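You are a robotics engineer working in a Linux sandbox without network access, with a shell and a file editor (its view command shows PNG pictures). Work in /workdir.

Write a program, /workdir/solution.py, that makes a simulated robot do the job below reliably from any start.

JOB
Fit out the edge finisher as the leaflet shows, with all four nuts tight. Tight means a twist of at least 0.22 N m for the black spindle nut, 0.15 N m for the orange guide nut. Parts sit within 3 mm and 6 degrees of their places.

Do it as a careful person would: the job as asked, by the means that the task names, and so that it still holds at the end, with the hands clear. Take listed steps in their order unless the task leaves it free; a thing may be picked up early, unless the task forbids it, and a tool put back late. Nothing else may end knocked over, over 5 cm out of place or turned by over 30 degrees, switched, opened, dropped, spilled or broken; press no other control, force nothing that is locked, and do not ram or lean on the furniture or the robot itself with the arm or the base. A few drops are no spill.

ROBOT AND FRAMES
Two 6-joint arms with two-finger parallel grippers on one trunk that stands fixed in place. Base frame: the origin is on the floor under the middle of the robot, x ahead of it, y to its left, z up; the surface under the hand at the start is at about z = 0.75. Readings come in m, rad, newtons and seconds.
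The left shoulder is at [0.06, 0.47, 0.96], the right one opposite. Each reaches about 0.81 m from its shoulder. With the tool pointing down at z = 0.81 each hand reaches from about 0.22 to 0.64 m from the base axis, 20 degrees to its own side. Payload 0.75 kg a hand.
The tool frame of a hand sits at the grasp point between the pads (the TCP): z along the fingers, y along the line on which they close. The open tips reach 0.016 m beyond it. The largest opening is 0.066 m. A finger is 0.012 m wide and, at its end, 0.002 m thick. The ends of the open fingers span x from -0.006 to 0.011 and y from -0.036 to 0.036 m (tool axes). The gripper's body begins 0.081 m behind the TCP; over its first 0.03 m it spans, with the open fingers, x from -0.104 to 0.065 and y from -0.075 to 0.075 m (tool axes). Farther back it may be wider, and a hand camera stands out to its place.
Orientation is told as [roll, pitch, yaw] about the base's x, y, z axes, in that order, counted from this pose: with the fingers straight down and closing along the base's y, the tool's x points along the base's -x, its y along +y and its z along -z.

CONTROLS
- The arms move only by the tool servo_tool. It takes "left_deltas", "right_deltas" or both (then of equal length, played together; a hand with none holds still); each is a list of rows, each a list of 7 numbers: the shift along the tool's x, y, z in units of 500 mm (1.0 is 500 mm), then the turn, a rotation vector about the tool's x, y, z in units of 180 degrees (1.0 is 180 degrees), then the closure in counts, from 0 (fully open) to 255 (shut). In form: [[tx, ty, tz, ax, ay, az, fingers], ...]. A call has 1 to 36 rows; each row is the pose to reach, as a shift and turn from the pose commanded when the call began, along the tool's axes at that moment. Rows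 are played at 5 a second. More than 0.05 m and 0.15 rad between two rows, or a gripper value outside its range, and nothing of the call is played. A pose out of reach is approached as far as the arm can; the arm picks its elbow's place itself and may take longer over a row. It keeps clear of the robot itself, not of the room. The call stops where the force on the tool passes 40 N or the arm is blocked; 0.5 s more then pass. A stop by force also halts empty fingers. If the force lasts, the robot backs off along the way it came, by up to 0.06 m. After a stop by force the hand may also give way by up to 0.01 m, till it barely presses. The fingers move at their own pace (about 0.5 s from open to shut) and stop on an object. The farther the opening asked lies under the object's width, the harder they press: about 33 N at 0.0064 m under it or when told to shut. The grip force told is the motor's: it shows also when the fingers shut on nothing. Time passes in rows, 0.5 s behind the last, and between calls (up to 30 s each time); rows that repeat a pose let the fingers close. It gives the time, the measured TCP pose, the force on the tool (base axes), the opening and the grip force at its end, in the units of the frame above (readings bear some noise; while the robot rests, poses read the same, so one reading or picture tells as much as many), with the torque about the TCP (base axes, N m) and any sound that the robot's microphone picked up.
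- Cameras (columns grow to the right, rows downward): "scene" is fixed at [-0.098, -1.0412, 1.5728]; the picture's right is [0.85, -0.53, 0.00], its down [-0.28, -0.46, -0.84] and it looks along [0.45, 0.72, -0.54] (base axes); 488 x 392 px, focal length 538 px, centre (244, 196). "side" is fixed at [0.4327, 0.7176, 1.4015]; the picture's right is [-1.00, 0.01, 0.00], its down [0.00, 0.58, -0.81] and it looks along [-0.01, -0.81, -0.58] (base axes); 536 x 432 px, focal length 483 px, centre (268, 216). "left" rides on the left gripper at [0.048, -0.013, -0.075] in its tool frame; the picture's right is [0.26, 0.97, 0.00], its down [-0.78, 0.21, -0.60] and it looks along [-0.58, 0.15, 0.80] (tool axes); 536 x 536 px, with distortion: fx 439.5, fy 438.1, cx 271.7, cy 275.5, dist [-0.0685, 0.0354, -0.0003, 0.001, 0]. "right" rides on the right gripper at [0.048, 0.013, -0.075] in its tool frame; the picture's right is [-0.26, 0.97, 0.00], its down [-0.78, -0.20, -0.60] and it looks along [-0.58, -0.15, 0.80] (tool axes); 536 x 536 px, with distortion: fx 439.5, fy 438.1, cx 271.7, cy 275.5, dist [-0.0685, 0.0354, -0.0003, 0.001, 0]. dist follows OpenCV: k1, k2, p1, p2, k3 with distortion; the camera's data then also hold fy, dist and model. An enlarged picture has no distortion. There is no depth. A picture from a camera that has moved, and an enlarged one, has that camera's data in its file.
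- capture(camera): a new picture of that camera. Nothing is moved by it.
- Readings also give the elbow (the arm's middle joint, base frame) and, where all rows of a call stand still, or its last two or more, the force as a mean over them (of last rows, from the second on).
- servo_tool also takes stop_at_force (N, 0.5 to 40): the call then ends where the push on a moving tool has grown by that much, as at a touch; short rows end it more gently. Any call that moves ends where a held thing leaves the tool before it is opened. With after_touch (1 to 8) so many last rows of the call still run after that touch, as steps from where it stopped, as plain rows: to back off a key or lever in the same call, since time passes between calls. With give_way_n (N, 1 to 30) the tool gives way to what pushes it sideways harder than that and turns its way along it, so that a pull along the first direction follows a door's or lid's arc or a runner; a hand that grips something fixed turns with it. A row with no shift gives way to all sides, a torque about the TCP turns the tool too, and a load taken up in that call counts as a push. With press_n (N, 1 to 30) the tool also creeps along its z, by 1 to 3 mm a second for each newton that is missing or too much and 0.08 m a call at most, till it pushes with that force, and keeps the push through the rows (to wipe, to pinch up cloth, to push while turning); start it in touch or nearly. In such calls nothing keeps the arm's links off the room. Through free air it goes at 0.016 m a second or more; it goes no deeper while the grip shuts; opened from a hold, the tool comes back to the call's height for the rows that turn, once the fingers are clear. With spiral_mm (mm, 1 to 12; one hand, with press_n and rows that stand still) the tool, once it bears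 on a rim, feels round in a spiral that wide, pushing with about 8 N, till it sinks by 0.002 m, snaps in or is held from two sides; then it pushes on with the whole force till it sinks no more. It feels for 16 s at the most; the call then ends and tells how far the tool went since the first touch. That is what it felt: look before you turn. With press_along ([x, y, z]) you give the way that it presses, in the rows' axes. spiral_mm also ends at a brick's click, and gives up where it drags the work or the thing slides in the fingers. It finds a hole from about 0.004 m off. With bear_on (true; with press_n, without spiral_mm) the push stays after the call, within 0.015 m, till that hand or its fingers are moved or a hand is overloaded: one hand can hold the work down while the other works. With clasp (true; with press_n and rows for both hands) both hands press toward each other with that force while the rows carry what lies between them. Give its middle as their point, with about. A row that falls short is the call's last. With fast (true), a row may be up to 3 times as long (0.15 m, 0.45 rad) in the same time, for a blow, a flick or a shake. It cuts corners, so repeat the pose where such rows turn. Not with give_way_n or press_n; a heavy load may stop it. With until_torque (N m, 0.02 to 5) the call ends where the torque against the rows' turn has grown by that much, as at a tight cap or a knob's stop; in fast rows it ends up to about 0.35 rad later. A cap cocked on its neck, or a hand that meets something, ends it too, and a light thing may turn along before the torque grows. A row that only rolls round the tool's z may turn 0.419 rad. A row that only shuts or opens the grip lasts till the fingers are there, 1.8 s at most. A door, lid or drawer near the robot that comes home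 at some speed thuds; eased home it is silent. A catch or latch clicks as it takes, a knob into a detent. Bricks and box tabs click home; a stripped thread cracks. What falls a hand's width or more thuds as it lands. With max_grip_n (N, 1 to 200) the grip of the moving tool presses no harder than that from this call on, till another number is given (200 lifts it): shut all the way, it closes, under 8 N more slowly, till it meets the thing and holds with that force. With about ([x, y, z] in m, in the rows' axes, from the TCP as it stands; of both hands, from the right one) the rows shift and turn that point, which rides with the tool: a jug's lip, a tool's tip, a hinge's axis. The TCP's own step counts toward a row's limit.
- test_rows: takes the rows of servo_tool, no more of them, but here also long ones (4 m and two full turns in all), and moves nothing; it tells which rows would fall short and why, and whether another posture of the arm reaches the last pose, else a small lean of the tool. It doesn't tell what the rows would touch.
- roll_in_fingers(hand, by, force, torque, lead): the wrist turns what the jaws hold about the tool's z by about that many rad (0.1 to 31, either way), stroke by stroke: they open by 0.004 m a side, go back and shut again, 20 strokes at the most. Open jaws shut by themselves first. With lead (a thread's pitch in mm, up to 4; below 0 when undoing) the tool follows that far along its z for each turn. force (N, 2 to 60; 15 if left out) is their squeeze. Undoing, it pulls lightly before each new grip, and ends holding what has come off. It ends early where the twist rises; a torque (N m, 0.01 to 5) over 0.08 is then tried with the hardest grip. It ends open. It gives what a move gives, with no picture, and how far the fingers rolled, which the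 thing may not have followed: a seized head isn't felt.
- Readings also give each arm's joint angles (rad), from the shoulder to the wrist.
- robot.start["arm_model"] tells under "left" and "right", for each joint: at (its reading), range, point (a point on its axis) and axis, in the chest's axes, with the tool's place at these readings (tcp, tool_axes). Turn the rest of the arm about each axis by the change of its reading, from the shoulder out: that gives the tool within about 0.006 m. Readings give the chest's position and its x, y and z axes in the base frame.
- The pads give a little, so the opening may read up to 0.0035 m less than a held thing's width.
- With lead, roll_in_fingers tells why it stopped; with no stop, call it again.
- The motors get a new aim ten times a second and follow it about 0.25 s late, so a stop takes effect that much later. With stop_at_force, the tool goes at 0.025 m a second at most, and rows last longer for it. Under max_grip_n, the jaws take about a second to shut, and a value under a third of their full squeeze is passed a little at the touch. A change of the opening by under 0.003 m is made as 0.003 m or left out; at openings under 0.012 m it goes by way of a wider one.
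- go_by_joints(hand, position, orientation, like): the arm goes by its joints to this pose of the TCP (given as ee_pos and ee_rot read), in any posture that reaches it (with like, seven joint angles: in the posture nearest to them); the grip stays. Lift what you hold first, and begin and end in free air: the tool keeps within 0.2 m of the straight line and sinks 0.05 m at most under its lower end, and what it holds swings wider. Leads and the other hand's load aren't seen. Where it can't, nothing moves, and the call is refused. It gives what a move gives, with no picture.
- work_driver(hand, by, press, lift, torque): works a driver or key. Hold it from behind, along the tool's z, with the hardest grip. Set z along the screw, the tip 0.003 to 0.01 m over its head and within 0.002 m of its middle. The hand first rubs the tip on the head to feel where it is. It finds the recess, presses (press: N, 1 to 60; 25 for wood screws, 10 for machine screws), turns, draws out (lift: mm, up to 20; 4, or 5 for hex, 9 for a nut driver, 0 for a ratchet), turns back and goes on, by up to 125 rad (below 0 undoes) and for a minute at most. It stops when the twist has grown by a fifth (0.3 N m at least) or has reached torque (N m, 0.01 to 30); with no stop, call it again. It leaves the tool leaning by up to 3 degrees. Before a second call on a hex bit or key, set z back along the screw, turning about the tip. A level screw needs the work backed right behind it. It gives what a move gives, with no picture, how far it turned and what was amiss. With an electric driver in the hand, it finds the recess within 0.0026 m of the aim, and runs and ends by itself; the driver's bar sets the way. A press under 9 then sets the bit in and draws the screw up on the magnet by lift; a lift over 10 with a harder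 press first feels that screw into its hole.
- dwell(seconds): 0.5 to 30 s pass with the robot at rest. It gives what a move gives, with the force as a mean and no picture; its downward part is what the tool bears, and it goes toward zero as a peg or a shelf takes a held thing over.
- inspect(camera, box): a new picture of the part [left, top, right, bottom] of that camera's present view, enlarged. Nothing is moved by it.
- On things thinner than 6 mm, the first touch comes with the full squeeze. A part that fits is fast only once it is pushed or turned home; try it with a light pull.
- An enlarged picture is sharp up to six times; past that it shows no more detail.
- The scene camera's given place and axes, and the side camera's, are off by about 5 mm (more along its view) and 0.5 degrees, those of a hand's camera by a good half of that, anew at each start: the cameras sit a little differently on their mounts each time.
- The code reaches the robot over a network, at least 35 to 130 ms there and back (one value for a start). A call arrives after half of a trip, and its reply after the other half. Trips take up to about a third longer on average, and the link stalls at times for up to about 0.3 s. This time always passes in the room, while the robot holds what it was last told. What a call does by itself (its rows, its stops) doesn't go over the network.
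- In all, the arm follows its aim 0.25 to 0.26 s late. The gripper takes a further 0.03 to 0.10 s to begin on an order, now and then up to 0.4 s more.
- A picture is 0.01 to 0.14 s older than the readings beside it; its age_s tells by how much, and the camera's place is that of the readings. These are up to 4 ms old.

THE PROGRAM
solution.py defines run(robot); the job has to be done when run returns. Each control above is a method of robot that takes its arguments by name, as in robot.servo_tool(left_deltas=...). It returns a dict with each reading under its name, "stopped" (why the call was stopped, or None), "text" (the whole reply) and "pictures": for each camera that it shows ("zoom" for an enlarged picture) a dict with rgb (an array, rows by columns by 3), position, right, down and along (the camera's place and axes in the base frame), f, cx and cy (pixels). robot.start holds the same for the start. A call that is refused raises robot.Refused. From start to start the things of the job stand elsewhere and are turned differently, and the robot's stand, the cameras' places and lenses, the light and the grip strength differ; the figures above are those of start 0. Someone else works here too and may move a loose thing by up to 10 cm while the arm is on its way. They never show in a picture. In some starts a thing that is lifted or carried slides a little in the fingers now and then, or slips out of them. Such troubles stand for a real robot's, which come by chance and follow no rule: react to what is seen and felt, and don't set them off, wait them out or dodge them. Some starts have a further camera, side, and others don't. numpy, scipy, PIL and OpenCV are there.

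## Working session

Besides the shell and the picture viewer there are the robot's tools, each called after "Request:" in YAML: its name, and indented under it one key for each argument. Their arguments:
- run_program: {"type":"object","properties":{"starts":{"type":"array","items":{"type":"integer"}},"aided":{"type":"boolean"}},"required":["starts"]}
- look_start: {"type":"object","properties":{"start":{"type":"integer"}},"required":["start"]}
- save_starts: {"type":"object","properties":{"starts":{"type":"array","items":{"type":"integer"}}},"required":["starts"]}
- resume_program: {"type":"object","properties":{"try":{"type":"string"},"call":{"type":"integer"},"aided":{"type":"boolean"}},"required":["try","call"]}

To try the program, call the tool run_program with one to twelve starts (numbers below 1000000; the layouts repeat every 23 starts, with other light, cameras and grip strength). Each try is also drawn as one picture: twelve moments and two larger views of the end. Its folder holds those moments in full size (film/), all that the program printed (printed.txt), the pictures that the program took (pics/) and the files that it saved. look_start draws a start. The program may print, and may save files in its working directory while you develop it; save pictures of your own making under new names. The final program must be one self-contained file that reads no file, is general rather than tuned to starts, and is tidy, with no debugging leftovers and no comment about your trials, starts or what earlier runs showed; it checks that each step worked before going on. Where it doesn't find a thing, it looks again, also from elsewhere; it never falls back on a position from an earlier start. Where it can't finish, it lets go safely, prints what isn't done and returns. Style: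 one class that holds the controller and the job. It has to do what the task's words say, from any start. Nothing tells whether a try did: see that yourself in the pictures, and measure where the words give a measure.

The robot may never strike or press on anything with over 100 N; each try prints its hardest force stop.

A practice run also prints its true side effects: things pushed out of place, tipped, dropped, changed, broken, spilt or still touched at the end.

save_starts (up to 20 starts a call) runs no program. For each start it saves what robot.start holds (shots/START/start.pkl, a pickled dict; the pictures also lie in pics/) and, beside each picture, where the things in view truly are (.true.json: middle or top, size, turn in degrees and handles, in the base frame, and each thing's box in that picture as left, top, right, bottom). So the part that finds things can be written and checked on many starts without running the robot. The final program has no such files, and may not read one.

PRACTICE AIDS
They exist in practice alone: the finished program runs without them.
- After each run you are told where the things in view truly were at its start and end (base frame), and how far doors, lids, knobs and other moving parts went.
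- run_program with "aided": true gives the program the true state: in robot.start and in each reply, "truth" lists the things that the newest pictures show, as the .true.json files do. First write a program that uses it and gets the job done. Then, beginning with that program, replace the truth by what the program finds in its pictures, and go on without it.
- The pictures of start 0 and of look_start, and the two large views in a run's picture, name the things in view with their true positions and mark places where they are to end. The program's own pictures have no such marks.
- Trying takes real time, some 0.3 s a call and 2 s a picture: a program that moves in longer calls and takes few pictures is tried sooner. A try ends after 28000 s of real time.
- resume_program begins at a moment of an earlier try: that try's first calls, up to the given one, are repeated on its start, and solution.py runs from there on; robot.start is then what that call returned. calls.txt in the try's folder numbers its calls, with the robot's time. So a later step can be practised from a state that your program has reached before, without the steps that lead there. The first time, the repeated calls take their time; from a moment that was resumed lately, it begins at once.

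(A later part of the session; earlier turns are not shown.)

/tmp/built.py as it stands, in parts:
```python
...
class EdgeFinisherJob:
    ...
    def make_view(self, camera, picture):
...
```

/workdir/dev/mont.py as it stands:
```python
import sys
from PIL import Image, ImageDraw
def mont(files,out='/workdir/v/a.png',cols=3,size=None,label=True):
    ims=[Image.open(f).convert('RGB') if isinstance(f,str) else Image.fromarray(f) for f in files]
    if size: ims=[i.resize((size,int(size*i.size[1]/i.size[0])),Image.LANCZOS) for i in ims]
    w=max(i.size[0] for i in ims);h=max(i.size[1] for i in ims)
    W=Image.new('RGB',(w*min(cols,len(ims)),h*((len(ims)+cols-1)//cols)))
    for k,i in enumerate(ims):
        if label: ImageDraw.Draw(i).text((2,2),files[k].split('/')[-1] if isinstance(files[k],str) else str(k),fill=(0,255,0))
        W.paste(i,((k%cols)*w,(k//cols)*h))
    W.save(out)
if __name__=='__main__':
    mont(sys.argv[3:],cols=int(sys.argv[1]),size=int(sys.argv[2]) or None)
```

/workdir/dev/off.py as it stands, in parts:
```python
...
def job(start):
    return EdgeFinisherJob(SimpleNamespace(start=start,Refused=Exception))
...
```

Request:
run_program:
  starts: [0,1,2,3,4,5,6,7,8,9,10,11]
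  aided: true

```text
start 0: the program ran to its end; ended at 128 s after 98 calls; force stops 0; side effects: none; picture: runs/026_start0/film.png
truly, at the start (base frame, m): steel collar middle [0.509, 0.185, 0.754], turned -93.0 degrees; sanding drum middle [0.276, 0.052, 0.771], turned 106.0 degrees; steel collar middle [0.579, -0.049, 0.756], turned 102.0 degrees; steel collar middle [0.371, -0.328, 0.754], turned -95.0 degrees; grooved burnisher middle [0.589, -0.168, 0.766], turned -120.0 degrees; brass spacer middle [0.285, -0.271, 0.756], turned 144.0 degrees; felt buff middle [0.444, -0.327, 0.759], turned -75.0 degrees; steel collar middle [0.526, -0.358, 0.754], turned -43.0 degrees; strap guide middle [0.269, -0.113, 0.756], turned -102.0 degrees; beeswax stick middle [0.569, -0.259, 0.777], turned -6.0 degrees; little gum jar middle [0.566, 0.211, 0.77], turned 136.0 degrees; black spindle nut middle [0.492, 0.259, 0.758], turned 11.0 degrees; orange guide nut middle [0.283, 0.206, 0.758], turned -2.0 degrees; black spindle nut middle [0.34, -0.211, 0.758], turned -92.0 degrees; orange guide nut middle [0.583, -0.39, 0.758], turned -62.0 degrees; care tray middle [0.396, 0.4, 0.764], turned -90.0 degrees
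truly, at the end (base frame, m): steel collar middle [0.509, 0.185, 0.754], turned -93.0 degrees; sanding drum middle [0.276, 0.052, 0.771], turned 106.0 degrees; steel collar middle [0.579, -0.049, 0.756], turned 102.0 degrees; steel collar middle [0.371, -0.328, 0.754], turned -95.0 degrees; grooved burnisher middle [0.589, -0.168, 0.766], turned -120.0 degrees; brass spacer middle [0.285, -0.271, 0.756], turned 144.0 degrees; felt buff middle [0.444, -0.327, 0.759], turned -75.0 degrees; steel collar middle [0.526, -0.358, 0.754], turned -43.0 degrees; strap guide middle [0.269, -0.113, 0.756], turned -102.0 degrees; beeswax stick middle [0.569, -0.259, 0.777], turned -6.0 degrees; little gum jar middle [0.566, 0.211, 0.77], turned 136.0 degrees; black spindle nut middle [0.492, 0.259, 0.758], turned 11.0 degrees; orange guide nut middle [0.283, 0.206, 0.758], turned -2.0 degrees; black spindle nut middle [0.34, -0.211, 0.758], turned -92.0 degrees; orange guide nut middle [0.583, -0.39, 0.758], turned -62.0 degrees; scrap tray middle [0.395, -0.533, 0.763], turned -90.0 degrees

start 1: the program ran to its end; ended at 134 s after 98 calls; force stops 0; side effects: none; picture: runs/026_start1/film.png
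truly, at the start (base frame, m): steel collar middle [0.339, -0.002, 0.754], turned -149.0 degrees; sanding drum middle [0.455, 0.131, 0.771], turned -166.0 degrees; steel collar middle [0.569, 0.1, 0.754], turned -122.0 degrees; steel collar middle [0.242, -0.1, 0.754], turned 177.0 degrees; grooved burnisher middle [0.522, -0.35, 0.766], turned -177.0 degrees; brass spacer middle [0.537, -0.293, 0.756], turned 63.0 degrees; felt buff middle [0.564, -0.196, 0.759], turned 145.0 degrees; steel collar middle [0.313, -0.364, 0.754], turned 7.0 degrees; strap guide middle [0.323, -0.19, 0.756], turned 96.0 degrees; beeswax stick middle [0.587, -0.124, 0.777], turned -175.0 degrees; little gum jar middle [0.564, 0.033, 0.77], turned -61.0 degrees; black spindle nut middle [0.231, 0.026, 0.758], turned -8.0 degrees; orange guide nut middle [0.401, 0.245, 0.758], turned -111.0 degrees; black spindle nut middle [0.237, -0.221, 0.758], turned 135.0 degrees; orange guide nut middle [0.425, -0.298, 0.758], turned 9.0 degrees; scrap tray middle [0.395, -0.533, 0.763], turned -90.0 degrees
truly, at the end (base frame, m): steel collar middle [0.339, -0.002, 0.754], turned -149.0 degrees; sanding drum middle [0.455, 0.131, 0.771], turned -166.0 degrees; steel collar middle [0.569, 0.1, 0.754], turned -122.0 degrees; steel collar middle [0.242, -0.1, 0.754], turned 177.0 degrees; grooved burnisher middle [0.522, -0.35, 0.766], turned -177.0 degrees; brass spacer middle [0.537, -0.293, 0.756], turned 63.0 degrees; felt buff middle [0.564, -0.196, 0.759], turned 145.0 degrees; steel collar middle [0.313, -0.364, 0.754], turned 7.0 degrees; strap guide middle [0.323, -0.19, 0.756], turned 96.0 degrees; beeswax stick middle [0.587, -0.124, 0.777], turned -175.0 degrees; little gum jar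 middle [0.564, 0.033, 0.77], turned -61.0 degrees; black spindle nut middle [0.231, 0.026, 0.758], turned -8.0 degrees; orange guide nut middle [0.401, 0.245, 0.758], turned -111.0 degrees; black spindle nut middle [0.237, -0.221, 0.758], turned 135.0 degrees; orange guide nut middle [0.425, -0.298, 0.758], turned 9.0 degrees; scrap tray middle [0.395, -0.533, 0.763], turned -90.0 degrees

start 2: the program ran to its end; ended at 133 s after 98 calls; force stops 0; side effects: none; picture: runs/026_start2/film.png
truly, at the start (base frame, m): steel collar middle [0.445, 0.175, 0.754], turned -101.0 degrees; sanding drum middle [0.281, -0.046, 0.771], turned 179.0 degrees; steel collar middle [0.633, 0.206, 0.754], turned 88.0 degrees; steel collar middle [0.29, -0.277, 0.754], turned -57.0 degrees; grooved burnisher middle [0.361, -0.289, 0.766], turned -93.0 degrees; brass spacer middle [0.431, -0.242, 0.756], turned 135.0 degrees; felt buff middle [0.582, -0.222, 0.759], turned -11.0 degrees; steel collar middle [0.344, -0.365, 0.754], turned -161.0 degrees; strap guide middle [0.361, -0.036, 0.756], turned -100.0 degrees; beeswax stick middle [0.661, -0.324, 0.777], turned -84.0 degrees; little gum jar middle [0.359, 0.196, 0.77], turned 101.0 degrees; black spindle nut middle [0.585, 0.176, 0.758], turned -90.0 degrees; orange guide nut middle [0.27, 0.295, 0.758], turned 48.0 degrees; black spindle nut middle [0.607, -0.301, 0.758], turned -96.0 degrees; orange guide nut middle [0.64, -0.093, 0.758], turned 117.0 degrees; scrap tray middle [0.445, -0.483, 0.763], turned -90.0 degrees
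truly, at the end (base frame, m): steel collar middle [0.445, 0.175, 0.754], turned -101.0 degrees; sanding drum middle [0.281, -0.046, 0.771], turned 179.0 degrees; steel collar middle [0.633, 0.206, 0.754], turned 88.0 degrees; steel collar middle [0.29, -0.277, 0.754], turned -57.0 degrees; grooved burnisher middle [0.361, -0.289, 0.766], turned -93.0 degrees; brass spacer middle [0.431, -0.242, 0.756], turned 135.0 degrees; felt buff middle [0.582, -0.222, 0.759], turned -11.0 degrees; steel collar middle [0.344, -0.365, 0.754], turned -161.0 degrees; strap guide middle [0.361, -0.036, 0.756], turned -100.0 degrees; beeswax stick middle [0.661, -0.324, 0.777], turned -84.0 degrees; little gum jar middle [0.359, 0.196, 0.77], turned 101.0 degrees; black spindle nut middle [0.585, 0.176, 0.758], turned -90.0 degrees; orange guide nut middle [0.27, 0.295, 0.758], turned 48.0 degrees; black spindle nut middle [0.607, -0.301, 0.758], turned -96.0 degrees; orange guide nut middle [0.64, -0.093, 0.758], turned 117.0 degrees; scrap tray middle [0.445, -0.483, 0.763], turned -90.0 degrees

start 3: the program ran to its end; ended at 130 s after 98 calls; force stops 0; side effects: none; picture: runs/026_start3/film.png
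truly, at the start (base frame, m): steel collar middle [0.575, 0.232, 0.754], turned -45.0 degrees; sanding drum middle [0.337, 0.204, 0.771], turned -26.0 degrees; steel collar middle [0.406, 0.33, 0.754], turned -75.0 degrees; steel collar middle [0.32, 0.035, 0.754], turned -178.0 degrees; grooved burnisher middle [0.358, -0.047, 0.766], turned -60.0 degrees; brass spacer middle [0.234, -0.097, 0.756], turned 132.0 degrees; felt buff middle [0.444, -0.092, 0.759], turned 82.0 degrees; steel collar middle [0.518, -0.09, 0.754], turned 13.0 degrees; strap guide middle [0.227, 0.179, 0.756], turned 82.0 degrees; beeswax stick middle [0.563, 0.119, 0.777], turned -108.0 degrees; little gum jar middle [0.313, 0.357, 0.77], turned -151.0 degrees; black spindle nut middle [0.565, 0.402, 0.758], turned -9.0 degrees; orange guide nut middle [0.232, 0.343, 0.758], turned 13.0 degrees; black spindle nut middle [0.294, -0.169, 0.758], turned 35.0 degrees; orange guide nut middle [0.601, -0.166, 0.758], turned -163.0 degrees; scrap tray middle [0.395, -0.333, 0.763], turned -90.0 degrees
truly, at the end (base frame, m): steel collar middle [0.575, 0.232, 0.754], turned -45.0 degrees; sanding drum middle [0.337, 0.204, 0.771], turned -26.0 degrees; steel collar middle [0.406, 0.33, 0.754], turned -75.0 degrees; steel collar middle [0.32, 0.035, 0.754], turned -178.0 degrees; grooved burnisher middle [0.358, -0.047, 0.766], turned -60.0 degrees; brass spacer middle [0.234, -0.097, 0.756], turned 132.0 degrees; felt buff middle [0.444, -0.092, 0.759], turned 82.0 degrees; steel collar middle [0.518, -0.09, 0.754], turned 13.0 degrees; strap guide middle [0.227, 0.179, 0.756], turned 82.0 degrees; beeswax stick middle [0.563, 0.119, 0.777], turned -108.0 degrees; little gum jar middle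 [0.313, 0.357, 0.77], turned -151.0 degrees; black spindle nut middle [0.565, 0.402, 0.758], turned -9.0 degrees; orange guide nut middle [0.232, 0.343, 0.758], turned 13.0 degrees; black spindle nut middle [0.294, -0.169, 0.758], turned 35.0 degrees; orange guide nut middle [0.601, -0.166, 0.758], turned -163.0 degrees; green casket middle [0.428, -0.52, 0.792], turned -90.0 degrees

start 4: the program ran to its end; ended at 131 s after 98 calls; force stops 0; side effects: none; picture: runs/026_start4/film.png
truly, at the start (base frame, m): steel collar middle [0.292, 0.232, 0.754], turned 123.0 degrees; sanding drum middle [0.537, 0.274, 0.771], turned -158.0 degrees; steel collar middle [0.222, 0.315, 0.754], turned -121.0 degrees; steel collar middle [0.339, -0.15, 0.754], turned -97.0 degrees; grooved burnisher middle [0.336, 0.019, 0.766], turned 171.0 degrees; brass spacer middle [0.415, -0.317, 0.756], turned -12.0 degrees; felt buff middle [0.698, -0.209, 0.759], turned -83.0 degrees; steel collar middle [0.494, -0.183, 0.754], turned -91.0 degrees; strap guide middle [0.256, -0.13, 0.756], turned 92.0 degrees; beeswax stick middle [0.617, -0.217, 0.777], turned -55.0 degrees; little gum jar middle [0.344, 0.161, 0.77], turned 165.0 degrees; black spindle nut middle [0.327, 0.358, 0.758], turned 0.0 degrees; orange guide nut middle [0.355, 0.227, 0.758], turned -11.0 degrees; black spindle nut middle [0.336, -0.271, 0.758], turned 46.0 degrees; orange guide nut middle [0.309, -0.072, 0.758], turned 13.0 degrees; leaflet middle [0.736, 0.085, 0.883], turned -89.0 degrees
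truly, at the end (base frame, m): steel collar middle [0.292, 0.232, 0.754], turned 123.0 degrees; sanding drum middle [0.537, 0.274, 0.771], turned -158.0 degrees; steel collar middle [0.222, 0.315, 0.754], turned -121.0 degrees; steel collar middle [0.339, -0.15, 0.754], turned -97.0 degrees; grooved burnisher middle [0.336, 0.019, 0.766], turned 171.0 degrees; brass spacer middle [0.415, -0.317, 0.756], turned -12.0 degrees; felt buff middle [0.698, -0.209, 0.759], turned -83.0 degrees; steel collar middle [0.494, -0.183, 0.754], turned -91.0 degrees; strap guide middle [0.256, -0.13, 0.756], turned 92.0 degrees; beeswax stick middle [0.617, -0.217, 0.777], turned -55.0 degrees; little gum jar middle [0.344, 0.161, 0.77], turned 165.0 degrees; black spindle nut middle [0.327, 0.358, 0.758], turned 0.0 degrees; orange guide nut middle [0.355, 0.227, 0.758], turned -11.0 degrees; black spindle nut middle [0.336, -0.271, 0.758], turned 46.0 degrees; orange guide nut middle [0.309, -0.072, 0.758], turned 13.0 degrees; care tray middle [0.396, 0.5, 0.764], turned -90.0 degrees

start 5: the program ran to its end; ended at 132 s after 98 calls; force stops 0; side effects: none; picture: runs/026_start5/film.png
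truly, at the start (base frame, m): steel collar middle [0.545, 0.235, 0.754], turned 54.0 degrees; sanding drum middle [0.658, 0.333, 0.771], turned 125.0 degrees; steel collar middle [0.335, 0.401, 0.754], turned -41.0 degrees; steel collar middle [0.391, -0.242, 0.754], turned -94.0 degrees; grooved burnisher middle [0.372, -0.15, 0.766], turned -63.0 degrees; brass spacer middle [0.292, -0.221, 0.756], turned -33.0 degrees; felt buff middle [0.58, -0.224, 0.759], turned 133.0 degrees; steel collar middle [0.453, -0.09, 0.754], turned -160.0 degrees; strap guide middle [0.372, 0.069, 0.756], turned 77.0 degrees; beeswax stick middle [0.478, -0.168, 0.777], turned 23.0 degrees; little gum jar middle [0.375, 0.312, 0.77], turned 62.0 degrees; black spindle nut middle [0.412, 0.223, 0.758], turned -6.0 degrees; orange guide nut middle [0.52, 0.327, 0.758], turned -122.0 degrees; black spindle nut middle [0.579, -0.093, 0.758], turned -110.0 degrees; orange guide nut middle [0.333, -0.079, 0.758], turned 24.0 degrees
truly, at the end (base frame, m): steel collar middle [0.545, 0.235, 0.754], turned 54.0 degrees; sanding drum middle [0.658, 0.333, 0.771], turned 125.0 degrees; steel collar middle [0.335, 0.401, 0.754], turned -41.0 degrees; steel collar middle [0.391, -0.242, 0.754], turned -94.0 degrees; grooved burnisher middle [0.372, -0.15, 0.766], turned -63.0 degrees; brass spacer middle [0.292, -0.221, 0.756], turned -33.0 degrees; felt buff middle [0.58, -0.224, 0.759], turned 133.0 degrees; steel collar middle [0.453, -0.09, 0.754], turned -160.0 degrees; strap guide middle [0.372, 0.069, 0.756], turned 77.0 degrees; beeswax stick middle [0.478, -0.168, 0.777], turned 23.0 degrees; little gum jar middle [0.375, 0.312, 0.77], turned 62.0 degrees; black spindle nut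 middle [0.412, 0.223, 0.758], turned -6.0 degrees; orange guide nut middle [0.52, 0.327, 0.758], turned -122.0 degrees; black spindle nut middle [0.579, -0.093, 0.758], turned -110.0 degrees; orange guide nut middle [0.333, -0.079, 0.758], turned 24.0 degrees; care tray middle [0.446, 0.55, 0.764], turned -90.0 degrees

start 6: the program ran to its end; ended at 130 s after 98 calls; force stops 0; side effects: none; picture: runs/026_start6/film.png
truly, at the start (base frame, m): steel collar middle [0.456, 0.259, 0.754], turned 172.0 degrees; sanding drum middle [0.371, 0.201, 0.771], turned -178.0 degrees; steel collar middle [0.471, 0.069, 0.754], turned 17.0 degrees; steel collar middle [0.319, -0.128, 0.754], turned 140.0 degrees; grooved burnisher middle [0.298, -0.203, 0.766], turned -176.0 degrees; brass spacer middle [0.577, -0.346, 0.756], turned 174.0 degrees; felt buff middle [0.42, -0.294, 0.759], turned 57.0 degrees; steel collar middle [0.317, -0.377, 0.754], turned 88.0 degrees; strap guide middle [0.301, 0.039, 0.756], turned 99.0 degrees; beeswax stick middle [0.508, -0.265, 0.777], turned -134.0 degrees; little gum jar middle [0.376, 0.093, 0.77], turned 76.0 degrees; black spindle nut middle [0.549, 0.072, 0.758], turned -11.0 degrees; orange guide nut middle [0.274, 0.204, 0.758], turned 151.0 degrees; black spindle nut middle [0.248, -0.347, 0.758], turned 74.0 degrees; orange guide nut middle [0.341, -0.292, 0.758], turned -140.0 degrees; leaflet middle [0.709, -0.044, 0.883], turned -95.0 degrees
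truly, at the end (base frame, m): steel collar middle [0.456, 0.259, 0.754], turned 172.0 degrees; sanding drum middle [0.371, 0.201, 0.771], turned -178.0 degrees; steel collar middle [0.319, -0.128, 0.754], turned 140.0 degrees; grooved burnisher middle [0.298, -0.203, 0.766], turned -176.0 degrees; brass spacer middle [0.577, -0.346, 0.756], turned 174.0 degrees; felt buff middle [0.42, -0.294, 0.759], turned 57.0 degrees; steel collar middle [0.317, -0.377, 0.754], turned 88.0 degrees; strap guide middle [0.301, 0.039, 0.756], turned 99.0 degrees; beeswax stick middle [0.508, -0.265, 0.777], turned -134.0 degrees; little gum jar middle [0.376, 0.093, 0.77], turned 76.0 degrees; black spindle nut middle [0.549, 0.072, 0.758], turned -11.0 degrees; orange guide nut middle [0.274, 0.204, 0.758], turned 151.0 degrees; black spindle nut middle [0.248, -0.347, 0.758], turned 74.0 degrees; orange guide nut middle [0.341, -0.292, 0.758], turned -140.0 degrees; scrap tray middle [0.395, -0.533, 0.763], turned -90.0 degrees; care tray middle [0.396, 0.4, 0.764], turned -90.0 degrees

start 7: the program ran to its end; ended at 64 s after 32 calls; force stops 0; side effects: none; picture: runs/026_start7/film.png
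truly, at the start (base frame, m): steel collar middle [0.279, 0.129, 0.754], turned -57.0 degrees; sanding drum middle [0.433, 0.325, 0.771], turned 91.0 degrees; steel collar middle [0.251, 0.297, 0.754], turned -71.0 degrees; steel collar middle [0.245, -0.04, 0.754], turned 104.0 degrees; grooved burnisher middle [0.581, -0.095, 0.766], turned -16.0 degrees; brass spacer middle [0.248, -0.133, 0.756], turned -9.0 degrees; felt buff middle [0.441, -0.155, 0.759], turned -147.0 degrees; steel collar middle [0.363, -0.231, 0.754], turned -84.0 degrees; strap guide middle [0.329, -0.044, 0.756], turned -93.0 degrees; beeswax stick middle [0.53, -0.167, 0.777], turned 6.0 degrees; little gum jar middle [0.548, 0.057, 0.77], turned 164.0 degrees; black spindle nut middle [0.307, 0.401, 0.758], turned -28.0 degrees; orange guide nut middle [0.324, 0.342, 0.758], turned -139.0 degrees; black spindle nut middle [0.575, -0.027, 0.758], turned -86.0 degrees; orange guide nut middle [0.507, -0.233, 0.758], turned -148.0 degrees; care tray middle [0.396, 0.55, 0.764], turned -90.0 degrees
truly, at the end (base frame, m): steel collar middle [0.279, 0.129, 0.754], turned -57.0 degrees; sanding drum middle [0.433, 0.325, 0.771], turned 91.0 degrees; steel collar middle [0.251, 0.297, 0.754], turned -71.0 degrees; steel collar middle [0.245, -0.04, 0.754], turned 104.0 degrees; grooved burnisher middle [0.581, -0.095, 0.766], turned -16.0 degrees; brass spacer middle [0.248, -0.133, 0.756], turned -9.0 degrees; felt buff middle [0.441, -0.155, 0.759], turned -147.0 degrees; steel collar middle [0.363, -0.231, 0.754], turned -84.0 degrees; strap guide middle [0.329, -0.044, 0.756], turned -93.0 degrees; beeswax stick middle [0.53, -0.167, 0.777], turned 6.0 degrees; little gum jar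 middle [0.548, 0.057, 0.77], turned 164.0 degrees; black spindle nut middle [0.307, 0.401, 0.758], turned -28.0 degrees; orange guide nut middle [0.324, 0.342, 0.758], turned -139.0 degrees; black spindle nut middle [0.575, -0.027, 0.758], turned -86.0 degrees; orange guide nut middle [0.507, -0.233, 0.758], turned -148.0 degrees; green casket middle [0.428, -0.57, 0.792], turned -90.0 degrees

start 8: the program ran to its end; ended at 128 s after 98 calls; force stops 0; side effects: none; picture: runs/026_start8/film.png
truly, at the start (base frame, m): steel collar middle [0.329, 0.382, 0.754], turned -159.0 degrees; sanding drum middle [0.481, 0.267, 0.771], turned -17.0 degrees; steel collar middle [0.364, 0.31, 0.754], turned 123.0 degrees; steel collar middle [0.384, 0.111, 0.754], turned 87.0 degrees; grooved burnisher middle [0.461, -0.169, 0.766], turned 91.0 degrees; brass spacer middle [0.571, -0.158, 0.756], turned -10.0 degrees; felt buff middle [0.327, -0.216, 0.759], turned -135.0 degrees; steel collar middle [0.327, -0.013, 0.754], turned -102.0 degrees; strap guide middle [0.267, -0.015, 0.756], turned -94.0 degrees; beeswax stick middle [0.393, -0.051, 0.777], turned 77.0 degrees; little gum jar middle [0.662, 0.321, 0.77], turned 68.0 degrees; black spindle nut middle [0.618, 0.204, 0.758], turned -45.0 degrees; orange guide nut middle [0.345, 0.201, 0.758], turned 38.0 degrees; black spindle nut middle [0.633, -0.18, 0.758], turned -71.0 degrees; orange guide nut middle [0.607, -0.033, 0.758], turned 4.0 degrees
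truly, at the end (base frame, m): steel collar middle [0.329, 0.382, 0.754], turned -159.0 degrees; sanding drum middle [0.481, 0.267, 0.771], turned -17.0 degrees; steel collar middle [0.364, 0.31, 0.754], turned 123.0 degrees; steel collar middle [0.384, 0.111, 0.754], turned 87.0 degrees; grooved burnisher middle [0.461, -0.169, 0.766], turned 91.0 degrees; brass spacer middle [0.571, -0.158, 0.756], turned -10.0 degrees; felt buff middle [0.327, -0.216, 0.759], turned -135.0 degrees; steel collar middle [0.327, -0.013, 0.754], turned -102.0 degrees; strap guide middle [0.267, -0.015, 0.756], turned -94.0 degrees; beeswax stick middle [0.393, -0.051, 0.777], turned 77.0 degrees; little gum jar middle [0.662, 0.321, 0.77], turned 68.0 degrees; black spindle nut middle [0.618, 0.204, 0.758], turned -45.0 degrees; orange guide nut middle [0.345, 0.201, 0.758], turned 38.0 degrees; black spindle nut middle [0.633, -0.18, 0.758], turned -71.0 degrees; orange guide nut middle [0.607, -0.033, 0.758], turned 4.0 degrees; scrap tray middle [0.445, -0.383, 0.763], turned -90.0 degrees

start 9: the program ran to its end; ended at 131 s after 98 calls; force stops 0; side effects: none; picture: runs/026_start9/film.png
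truly, at the start (base frame, m): steel collar middle [0.293, 0.194, 0.754], turned -12.0 degrees; sanding drum middle [0.497, 0.19, 0.771], turned -60.0 degrees; steel collar middle [0.444, 0.108, 0.754], turned -104.0 degrees; steel collar middle [0.59, -0.252, 0.754], turned -128.0 degrees; grooved burnisher middle [0.504, -0.343, 0.766], turned 162.0 degrees; brass spacer middle [0.653, -0.09, 0.756], turned 160.0 degrees; felt buff middle [0.35, -0.298, 0.759], turned 159.0 degrees; steel collar middle [0.302, -0.055, 0.754], turned -139.0 degrees; strap guide middle [0.38, 0.015, 0.756], turned 90.0 degrees; beeswax stick middle [0.277, -0.22, 0.777], turned 13.0 degrees; little gum jar middle [0.611, 0.194, 0.77], turned -133.0 degrees; black spindle nut middle [0.478, 0.283, 0.758], turned 22.0 degrees; orange guide nut middle [0.38, 0.165, 0.758], turned -47.0 degrees; black spindle nut middle [0.388, -0.185, 0.758], turned 17.0 degrees; orange guide nut middle [0.711, -0.296, 0.758], turned 25.0 degrees; care tray middle [0.446, 0.45, 0.764], turned -90.0 degrees
truly, at the end (base frame, m): steel collar middle [0.293, 0.194, 0.754], turned -12.0 degrees; sanding drum middle [0.497, 0.19, 0.771], turned -60.0 degrees; steel collar middle [0.444, 0.108, 0.754], turned -104.0 degrees; steel collar middle [0.59, -0.252, 0.754], turned -128.0 degrees; grooved burnisher middle [0.504, -0.343, 0.766], turned 162.0 degrees; brass spacer middle [0.653, -0.09, 0.756], turned 160.0 degrees; felt buff middle [0.35, -0.298, 0.759], turned 159.0 degrees; steel collar middle [0.302, -0.055, 0.754], turned -139.0 degrees; strap guide middle [0.38, 0.015, 0.756], turned 90.0 degrees; beeswax stick middle [0.277, -0.22, 0.777], turned 13.0 degrees; little gum jar middle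 [0.611, 0.194, 0.77], turned -133.0 degrees; black spindle nut middle [0.478, 0.283, 0.758], turned 22.0 degrees; orange guide nut middle [0.38, 0.165, 0.758], turned -47.0 degrees; black spindle nut middle [0.388, -0.185, 0.758], turned 17.0 degrees; orange guide nut middle [0.711, -0.296, 0.758], turned 25.0 degrees; scrap tray middle [0.445, -0.483, 0.763], turned -90.0 degrees

start 10: the program ran to its end; ended at 129 s after 98 calls; force stops 0; side effects: none; picture: runs/026_start10/film.png
truly, at the start (base frame, m): steel collar middle [0.342, 0.283, 0.754], turned -97.0 degrees; sanding drum middle [0.374, -0.151, 0.771], turned 61.0 degrees; steel collar middle [0.581, 0.23, 0.754], turned -47.0 degrees; steel collar middle [0.611, -0.152, 0.754], turned -178.0 degrees; grooved burnisher middle [0.38, -0.312, 0.766], turned 134.0 degrees; brass spacer middle [0.392, -0.006, 0.756], turned -10.0 degrees; felt buff middle [0.568, -0.247, 0.759], turned -171.0 degrees; steel collar middle [0.383, -0.082, 0.754], turned -159.0 degrees; strap guide middle [0.33, 0.137, 0.756], turned 109.0 degrees; beeswax stick middle [0.283, -0.272, 0.777], turned 132.0 degrees; little gum jar middle [0.605, -0.043, 0.77], turned -113.0 degrees; black spindle nut middle [0.652, 0.266, 0.758], turned -77.0 degrees; orange guide nut middle [0.47, 0.157, 0.758], turned 160.0 degrees; black spindle nut middle [0.583, -0.327, 0.758], turned -28.0 degrees; orange guide nut middle [0.424, -0.213, 0.758], turned -172.0 degrees
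truly, at the end (base frame, m): steel collar middle [0.342, 0.283, 0.754], turned -97.0 degrees; sanding drum middle [0.374, -0.151, 0.771], turned 61.0 degrees; steel collar middle [0.581, 0.23, 0.754], turned -47.0 degrees; steel collar middle [0.611, -0.152, 0.754], turned -178.0 degrees; grooved burnisher middle [0.38, -0.312, 0.766], turned 134.0 degrees; brass spacer middle [0.392, -0.006, 0.756], turned -10.0 degrees; felt buff middle [0.568, -0.247, 0.759], turned -171.0 degrees; steel collar middle [0.383, -0.082, 0.754], turned -159.0 degrees; strap guide middle [0.33, 0.137, 0.756], turned 109.0 degrees; beeswax stick middle [0.283, -0.272, 0.777], turned 132.0 degrees; little gum jar middle [0.605, -0.043, 0.77], turned -113.0 degrees; black spindle nut middle [0.652, 0.266, 0.758], turned -77.0 degrees; orange guide nut middle [0.47, 0.157, 0.758], turned 160.0 degrees; black spindle nut middle [0.583, -0.327, 0.758], turned -28.0 degrees; orange guide nut middle [0.424, -0.213, 0.758], turned -172.0 degrees; scrap tray middle [0.445, -0.483, 0.763], turned -90.0 degrees
solution.py:492: RuntimeWarning: divide by zero encountered in divide
  return offsets[2:-2] + np.where(peak, fine, 0), np.where(peak, here / (here + 10), 0)

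start 11: the program ran to its end; ended at 133 s after 98 calls; force stops 0; side effects: none; picture: runs/026_start11/film.png
truly, at the start (base frame, m): steel collar middle [0.579, 0.302, 0.754], turned -127.0 degrees; sanding drum middle [0.37, 0.337, 0.771], turned -1.0 degrees; steel collar middle [0.563, 0.225, 0.754], turned -77.0 degrees; steel collar middle [0.384, -0.053, 0.754], turned -147.0 degrees; grooved burnisher middle [0.28, 0.004, 0.766], turned 97.0 degrees; brass spacer middle [0.493, -0.123, 0.756], turned -148.0 degrees; felt buff middle [0.357, -0.149, 0.759], turned -160.0 degrees; steel collar middle [0.249, -0.19, 0.754], turned 125.0 degrees; strap guide middle [0.244, 0.211, 0.756], turned 86.0 degrees; beeswax stick middle [0.456, -0.063, 0.777], turned -137.0 degrees; little gum jar middle [0.575, 0.385, 0.77], turned 12.0 degrees; black spindle nut middle [0.309, 0.078, 0.758], turned 62.0 degrees; orange guide nut middle [0.585, 0.165, 0.758], turned 30.0 degrees; black spindle nut middle [0.577, -0.051, 0.758], turned -108.0 degrees; orange guide nut middle [0.567, 0.065, 0.758], turned -71.0 degrees; scrap tray middle [0.395, -0.333, 0.763], turned -90.0 degrees
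truly, at the end (base frame, m): steel collar middle [0.579, 0.302, 0.754], turned -127.0 degrees; sanding drum middle [0.37, 0.337, 0.771], turned -1.0 degrees; steel collar middle [0.563, 0.225, 0.754], turned -77.0 degrees; steel collar middle [0.384, -0.053, 0.754], turned -147.0 degrees; grooved burnisher middle [0.28, 0.004, 0.766], turned 97.0 degrees; brass spacer middle [0.493, -0.123, 0.756], turned -148.0 degrees; felt buff middle [0.357, -0.149, 0.759], turned -160.0 degrees; steel collar middle [0.249, -0.19, 0.754], turned 125.0 degrees; strap guide middle [0.244, 0.211, 0.756], turned 86.0 degrees; beeswax stick middle [0.456, -0.063, 0.777], turned -137.0 degrees; little gum jar middle [0.575, 0.385, 0.77], turned 12.0 degrees; black spindle nut middle [0.309, 0.078, 0.758], turned 62.0 degrees; orange guide nut middle [0.585, 0.165, 0.758], turned 30.0 degrees; black spindle nut middle [0.577, -0.051, 0.758], turned -108.0 degrees; orange guide nut middle [0.567, 0.065, 0.758], turned -71.0 degrees; green casket middle [0.428, -0.52, 0.792], turned -90.0 degrees
```

```bash
cd /workdir && cat runs/026_start7/o.txt | tail -8 | cut -c1-200; for s in 0 1 2 3 4 5 6 8 9 10 11; do head -1 runs/026_start$s/o.txt; tail -1 runs/026_start$s/o.txt; grep -c "fall short" runs/026_start$s/o.txt; done | paste - - - | cut -c1-220; python3 dev/mont.py 4 400 $(ls runs/026_start7/pics/*.png | head -12)
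```

```text
    try: experiment(job,rec)
         ~~~~~~~~~~^^^^^^^^^
  File "solution.py", line 853, in experiment
    vs=j.learn_arm(h);s=j.arm[h].side
  File "solution.py", line 748, in learn_arm
    raise Setback(f"the {hand} hand's camera does not make out the machine")
<run_path>.Setback: the left hand's camera does not make out the machine

[445.29 -81.89 800.  ] ['scene', 'right', 'left', 'side']	[1, 0, 1, 2, 1, 1, 2, 2, 1, 0, 2, 1, 1, 0, 2, 1, 3, 1] [445.25 -90.63 800.15]	0
[444.58 -90.37 800.  ] ['scene', 'right', 'left', 'side']	[1, 1, 6, 15, 3, 0, 1, 4, 4, 0, 1, 0, 0, 2, 0, 1, 1, 2] [445.08 -90.05 800.08]	0
[483.83 -42.41 800.  ] ['scene', 'right', 'left', 'side']	[1, 1, 2, 2, 1, 2, 3, 2, 2, 0, 0, 0, 0, 1, 2, 1, 1, 1] [496.03 -40.13 800.09]	0
[450.26 115.11 800.  ] ['scene', 'right', 'left', 'side']	[1, 0, 2, 4, 2, 2, 1, 1, 2, 1, 0, 1, 0, 1, 2, 1, 1, 1] [444.87 111.53 800.01]	0
[447.14   8.1  800.  ] ['scene', 'right', 'left', 'side']	[2, 2, 1, 2, 2, 1, 1, 3, 1, 1, 1, 0, 0, 1, 2, 2, 1, 1] [443.4   12.15 800.06]	0
[494.01  46.63 800.  ] ['scene', 'right', 'left', 'side']	[3, 1, 2, 8, 2, 3, 5, 2, 3, 1, 1, 0, 0, 2, 3, 1, 1, 0] [496.24  63.02 800.04]	0
[446.42 -96.44 800.  ] ['scene', 'right', 'left', 'side']	[1, 1, 1, 4, 1, 2, 3, 3, 2, 1, 0, 0, 1, 1, 3, 1, 1, 1] [445.06 -92.21 800.07]	0
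[490.1   52.92 800.  ] ['scene', 'right', 'left', 'side']	[3, 1, 1, 2, 3, 3, 2, 1, 4, 3, 1, 1, 7, 1, 3, 3, 5, 5] [488.2   58.78 800.  ]	0
[494.26 -44.54 800.  ] ['scene', 'right', 'left', 'side']	[1, 1, 3, 2, 1, 2, 1, 1, 1, 1, 1, 1, 0, 1, 3, 1, 3, 1] [495.76 -41.91 800.1 ]	0
[500.13 -33.11 800.  ] ['scene', 'right', 'left', 'side']	[2, 2, 2, 2, 1, 1, 1, 3, 3, 1, 0, 1, 1, 1, 2, 0, 0, 1] [492.89 -42.59 800.06]	0
[441.78 104.43 800.  ] ['scene', 'right', 'left', 'side']	[3, 3, 2, 7, 2, 4, 3, 2, 2, 2, 1, 1, 0, 0, 2, 4, 1, 0] [438.01 114.03 800.09]	0
```

View /workdir/v/a.png

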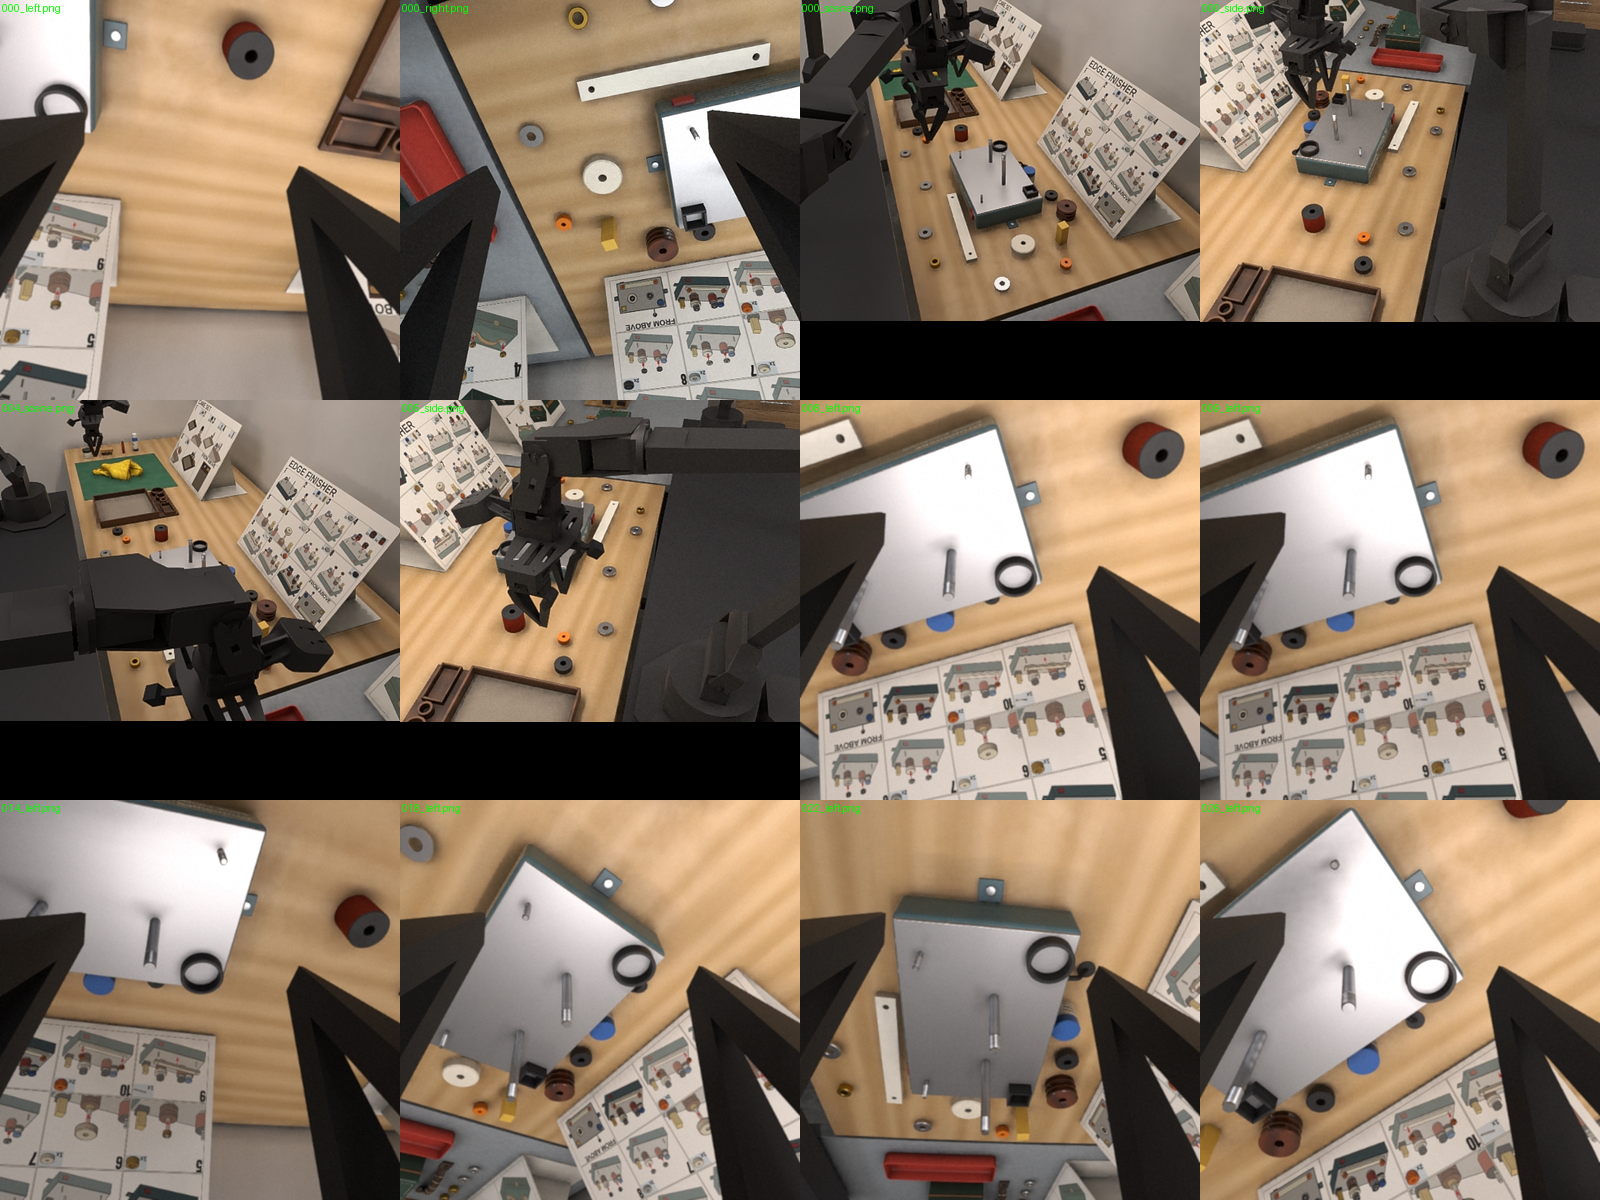

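```bash
cd /workdir && cat >> dev/off.py <<'E'
NAMES={'steel collar':'collar','sanding drum':'drum','grooved burnisher':'burnisher','brass spacer':'spacer','felt buff':'felt','strap guide':'guide','beeswax stick':'wax','little gum jar':'jar','black spindle nut':'black nut','orange guide nut':'orange nut'}
def survey(name):
    d=f'/workdir/runs/{name}/';L=pickle.load(open(d+'log.pkl','rb'));j=job(L[0][2]);j.__dict__.update(pickle.load(open(d+'state.pkl','rb')))
    vs=[]
    for o in pickle.load(open(d+'views.pkl','rb')):
        v=j.make_view('scene',o.picture);v.hand,v.tool,v.angles,v.camera,v.blocked,v.tag=o.hand,o.tool,o.angles,o.camera,o.blocked,o.tag;vs.append(v)
    T=[(NAMES[t['name']],np.array(t['centre'])*1000,np.radians(t['yaw'])) for t in L[0][2]['truth'] if t['name'] in NAMES]
    return j,vs,T
E
cat > /tmp/q.py <<'E'
exec(open('/workdir/dev/off.py').read())
j,vs,T=survey('026_start10')
mont([v.picture['rgb'] for v in vs if v.tag=='survey'],cols=4,size=400)
E
python3 /tmp/q.py
```

```text
(no output)
```

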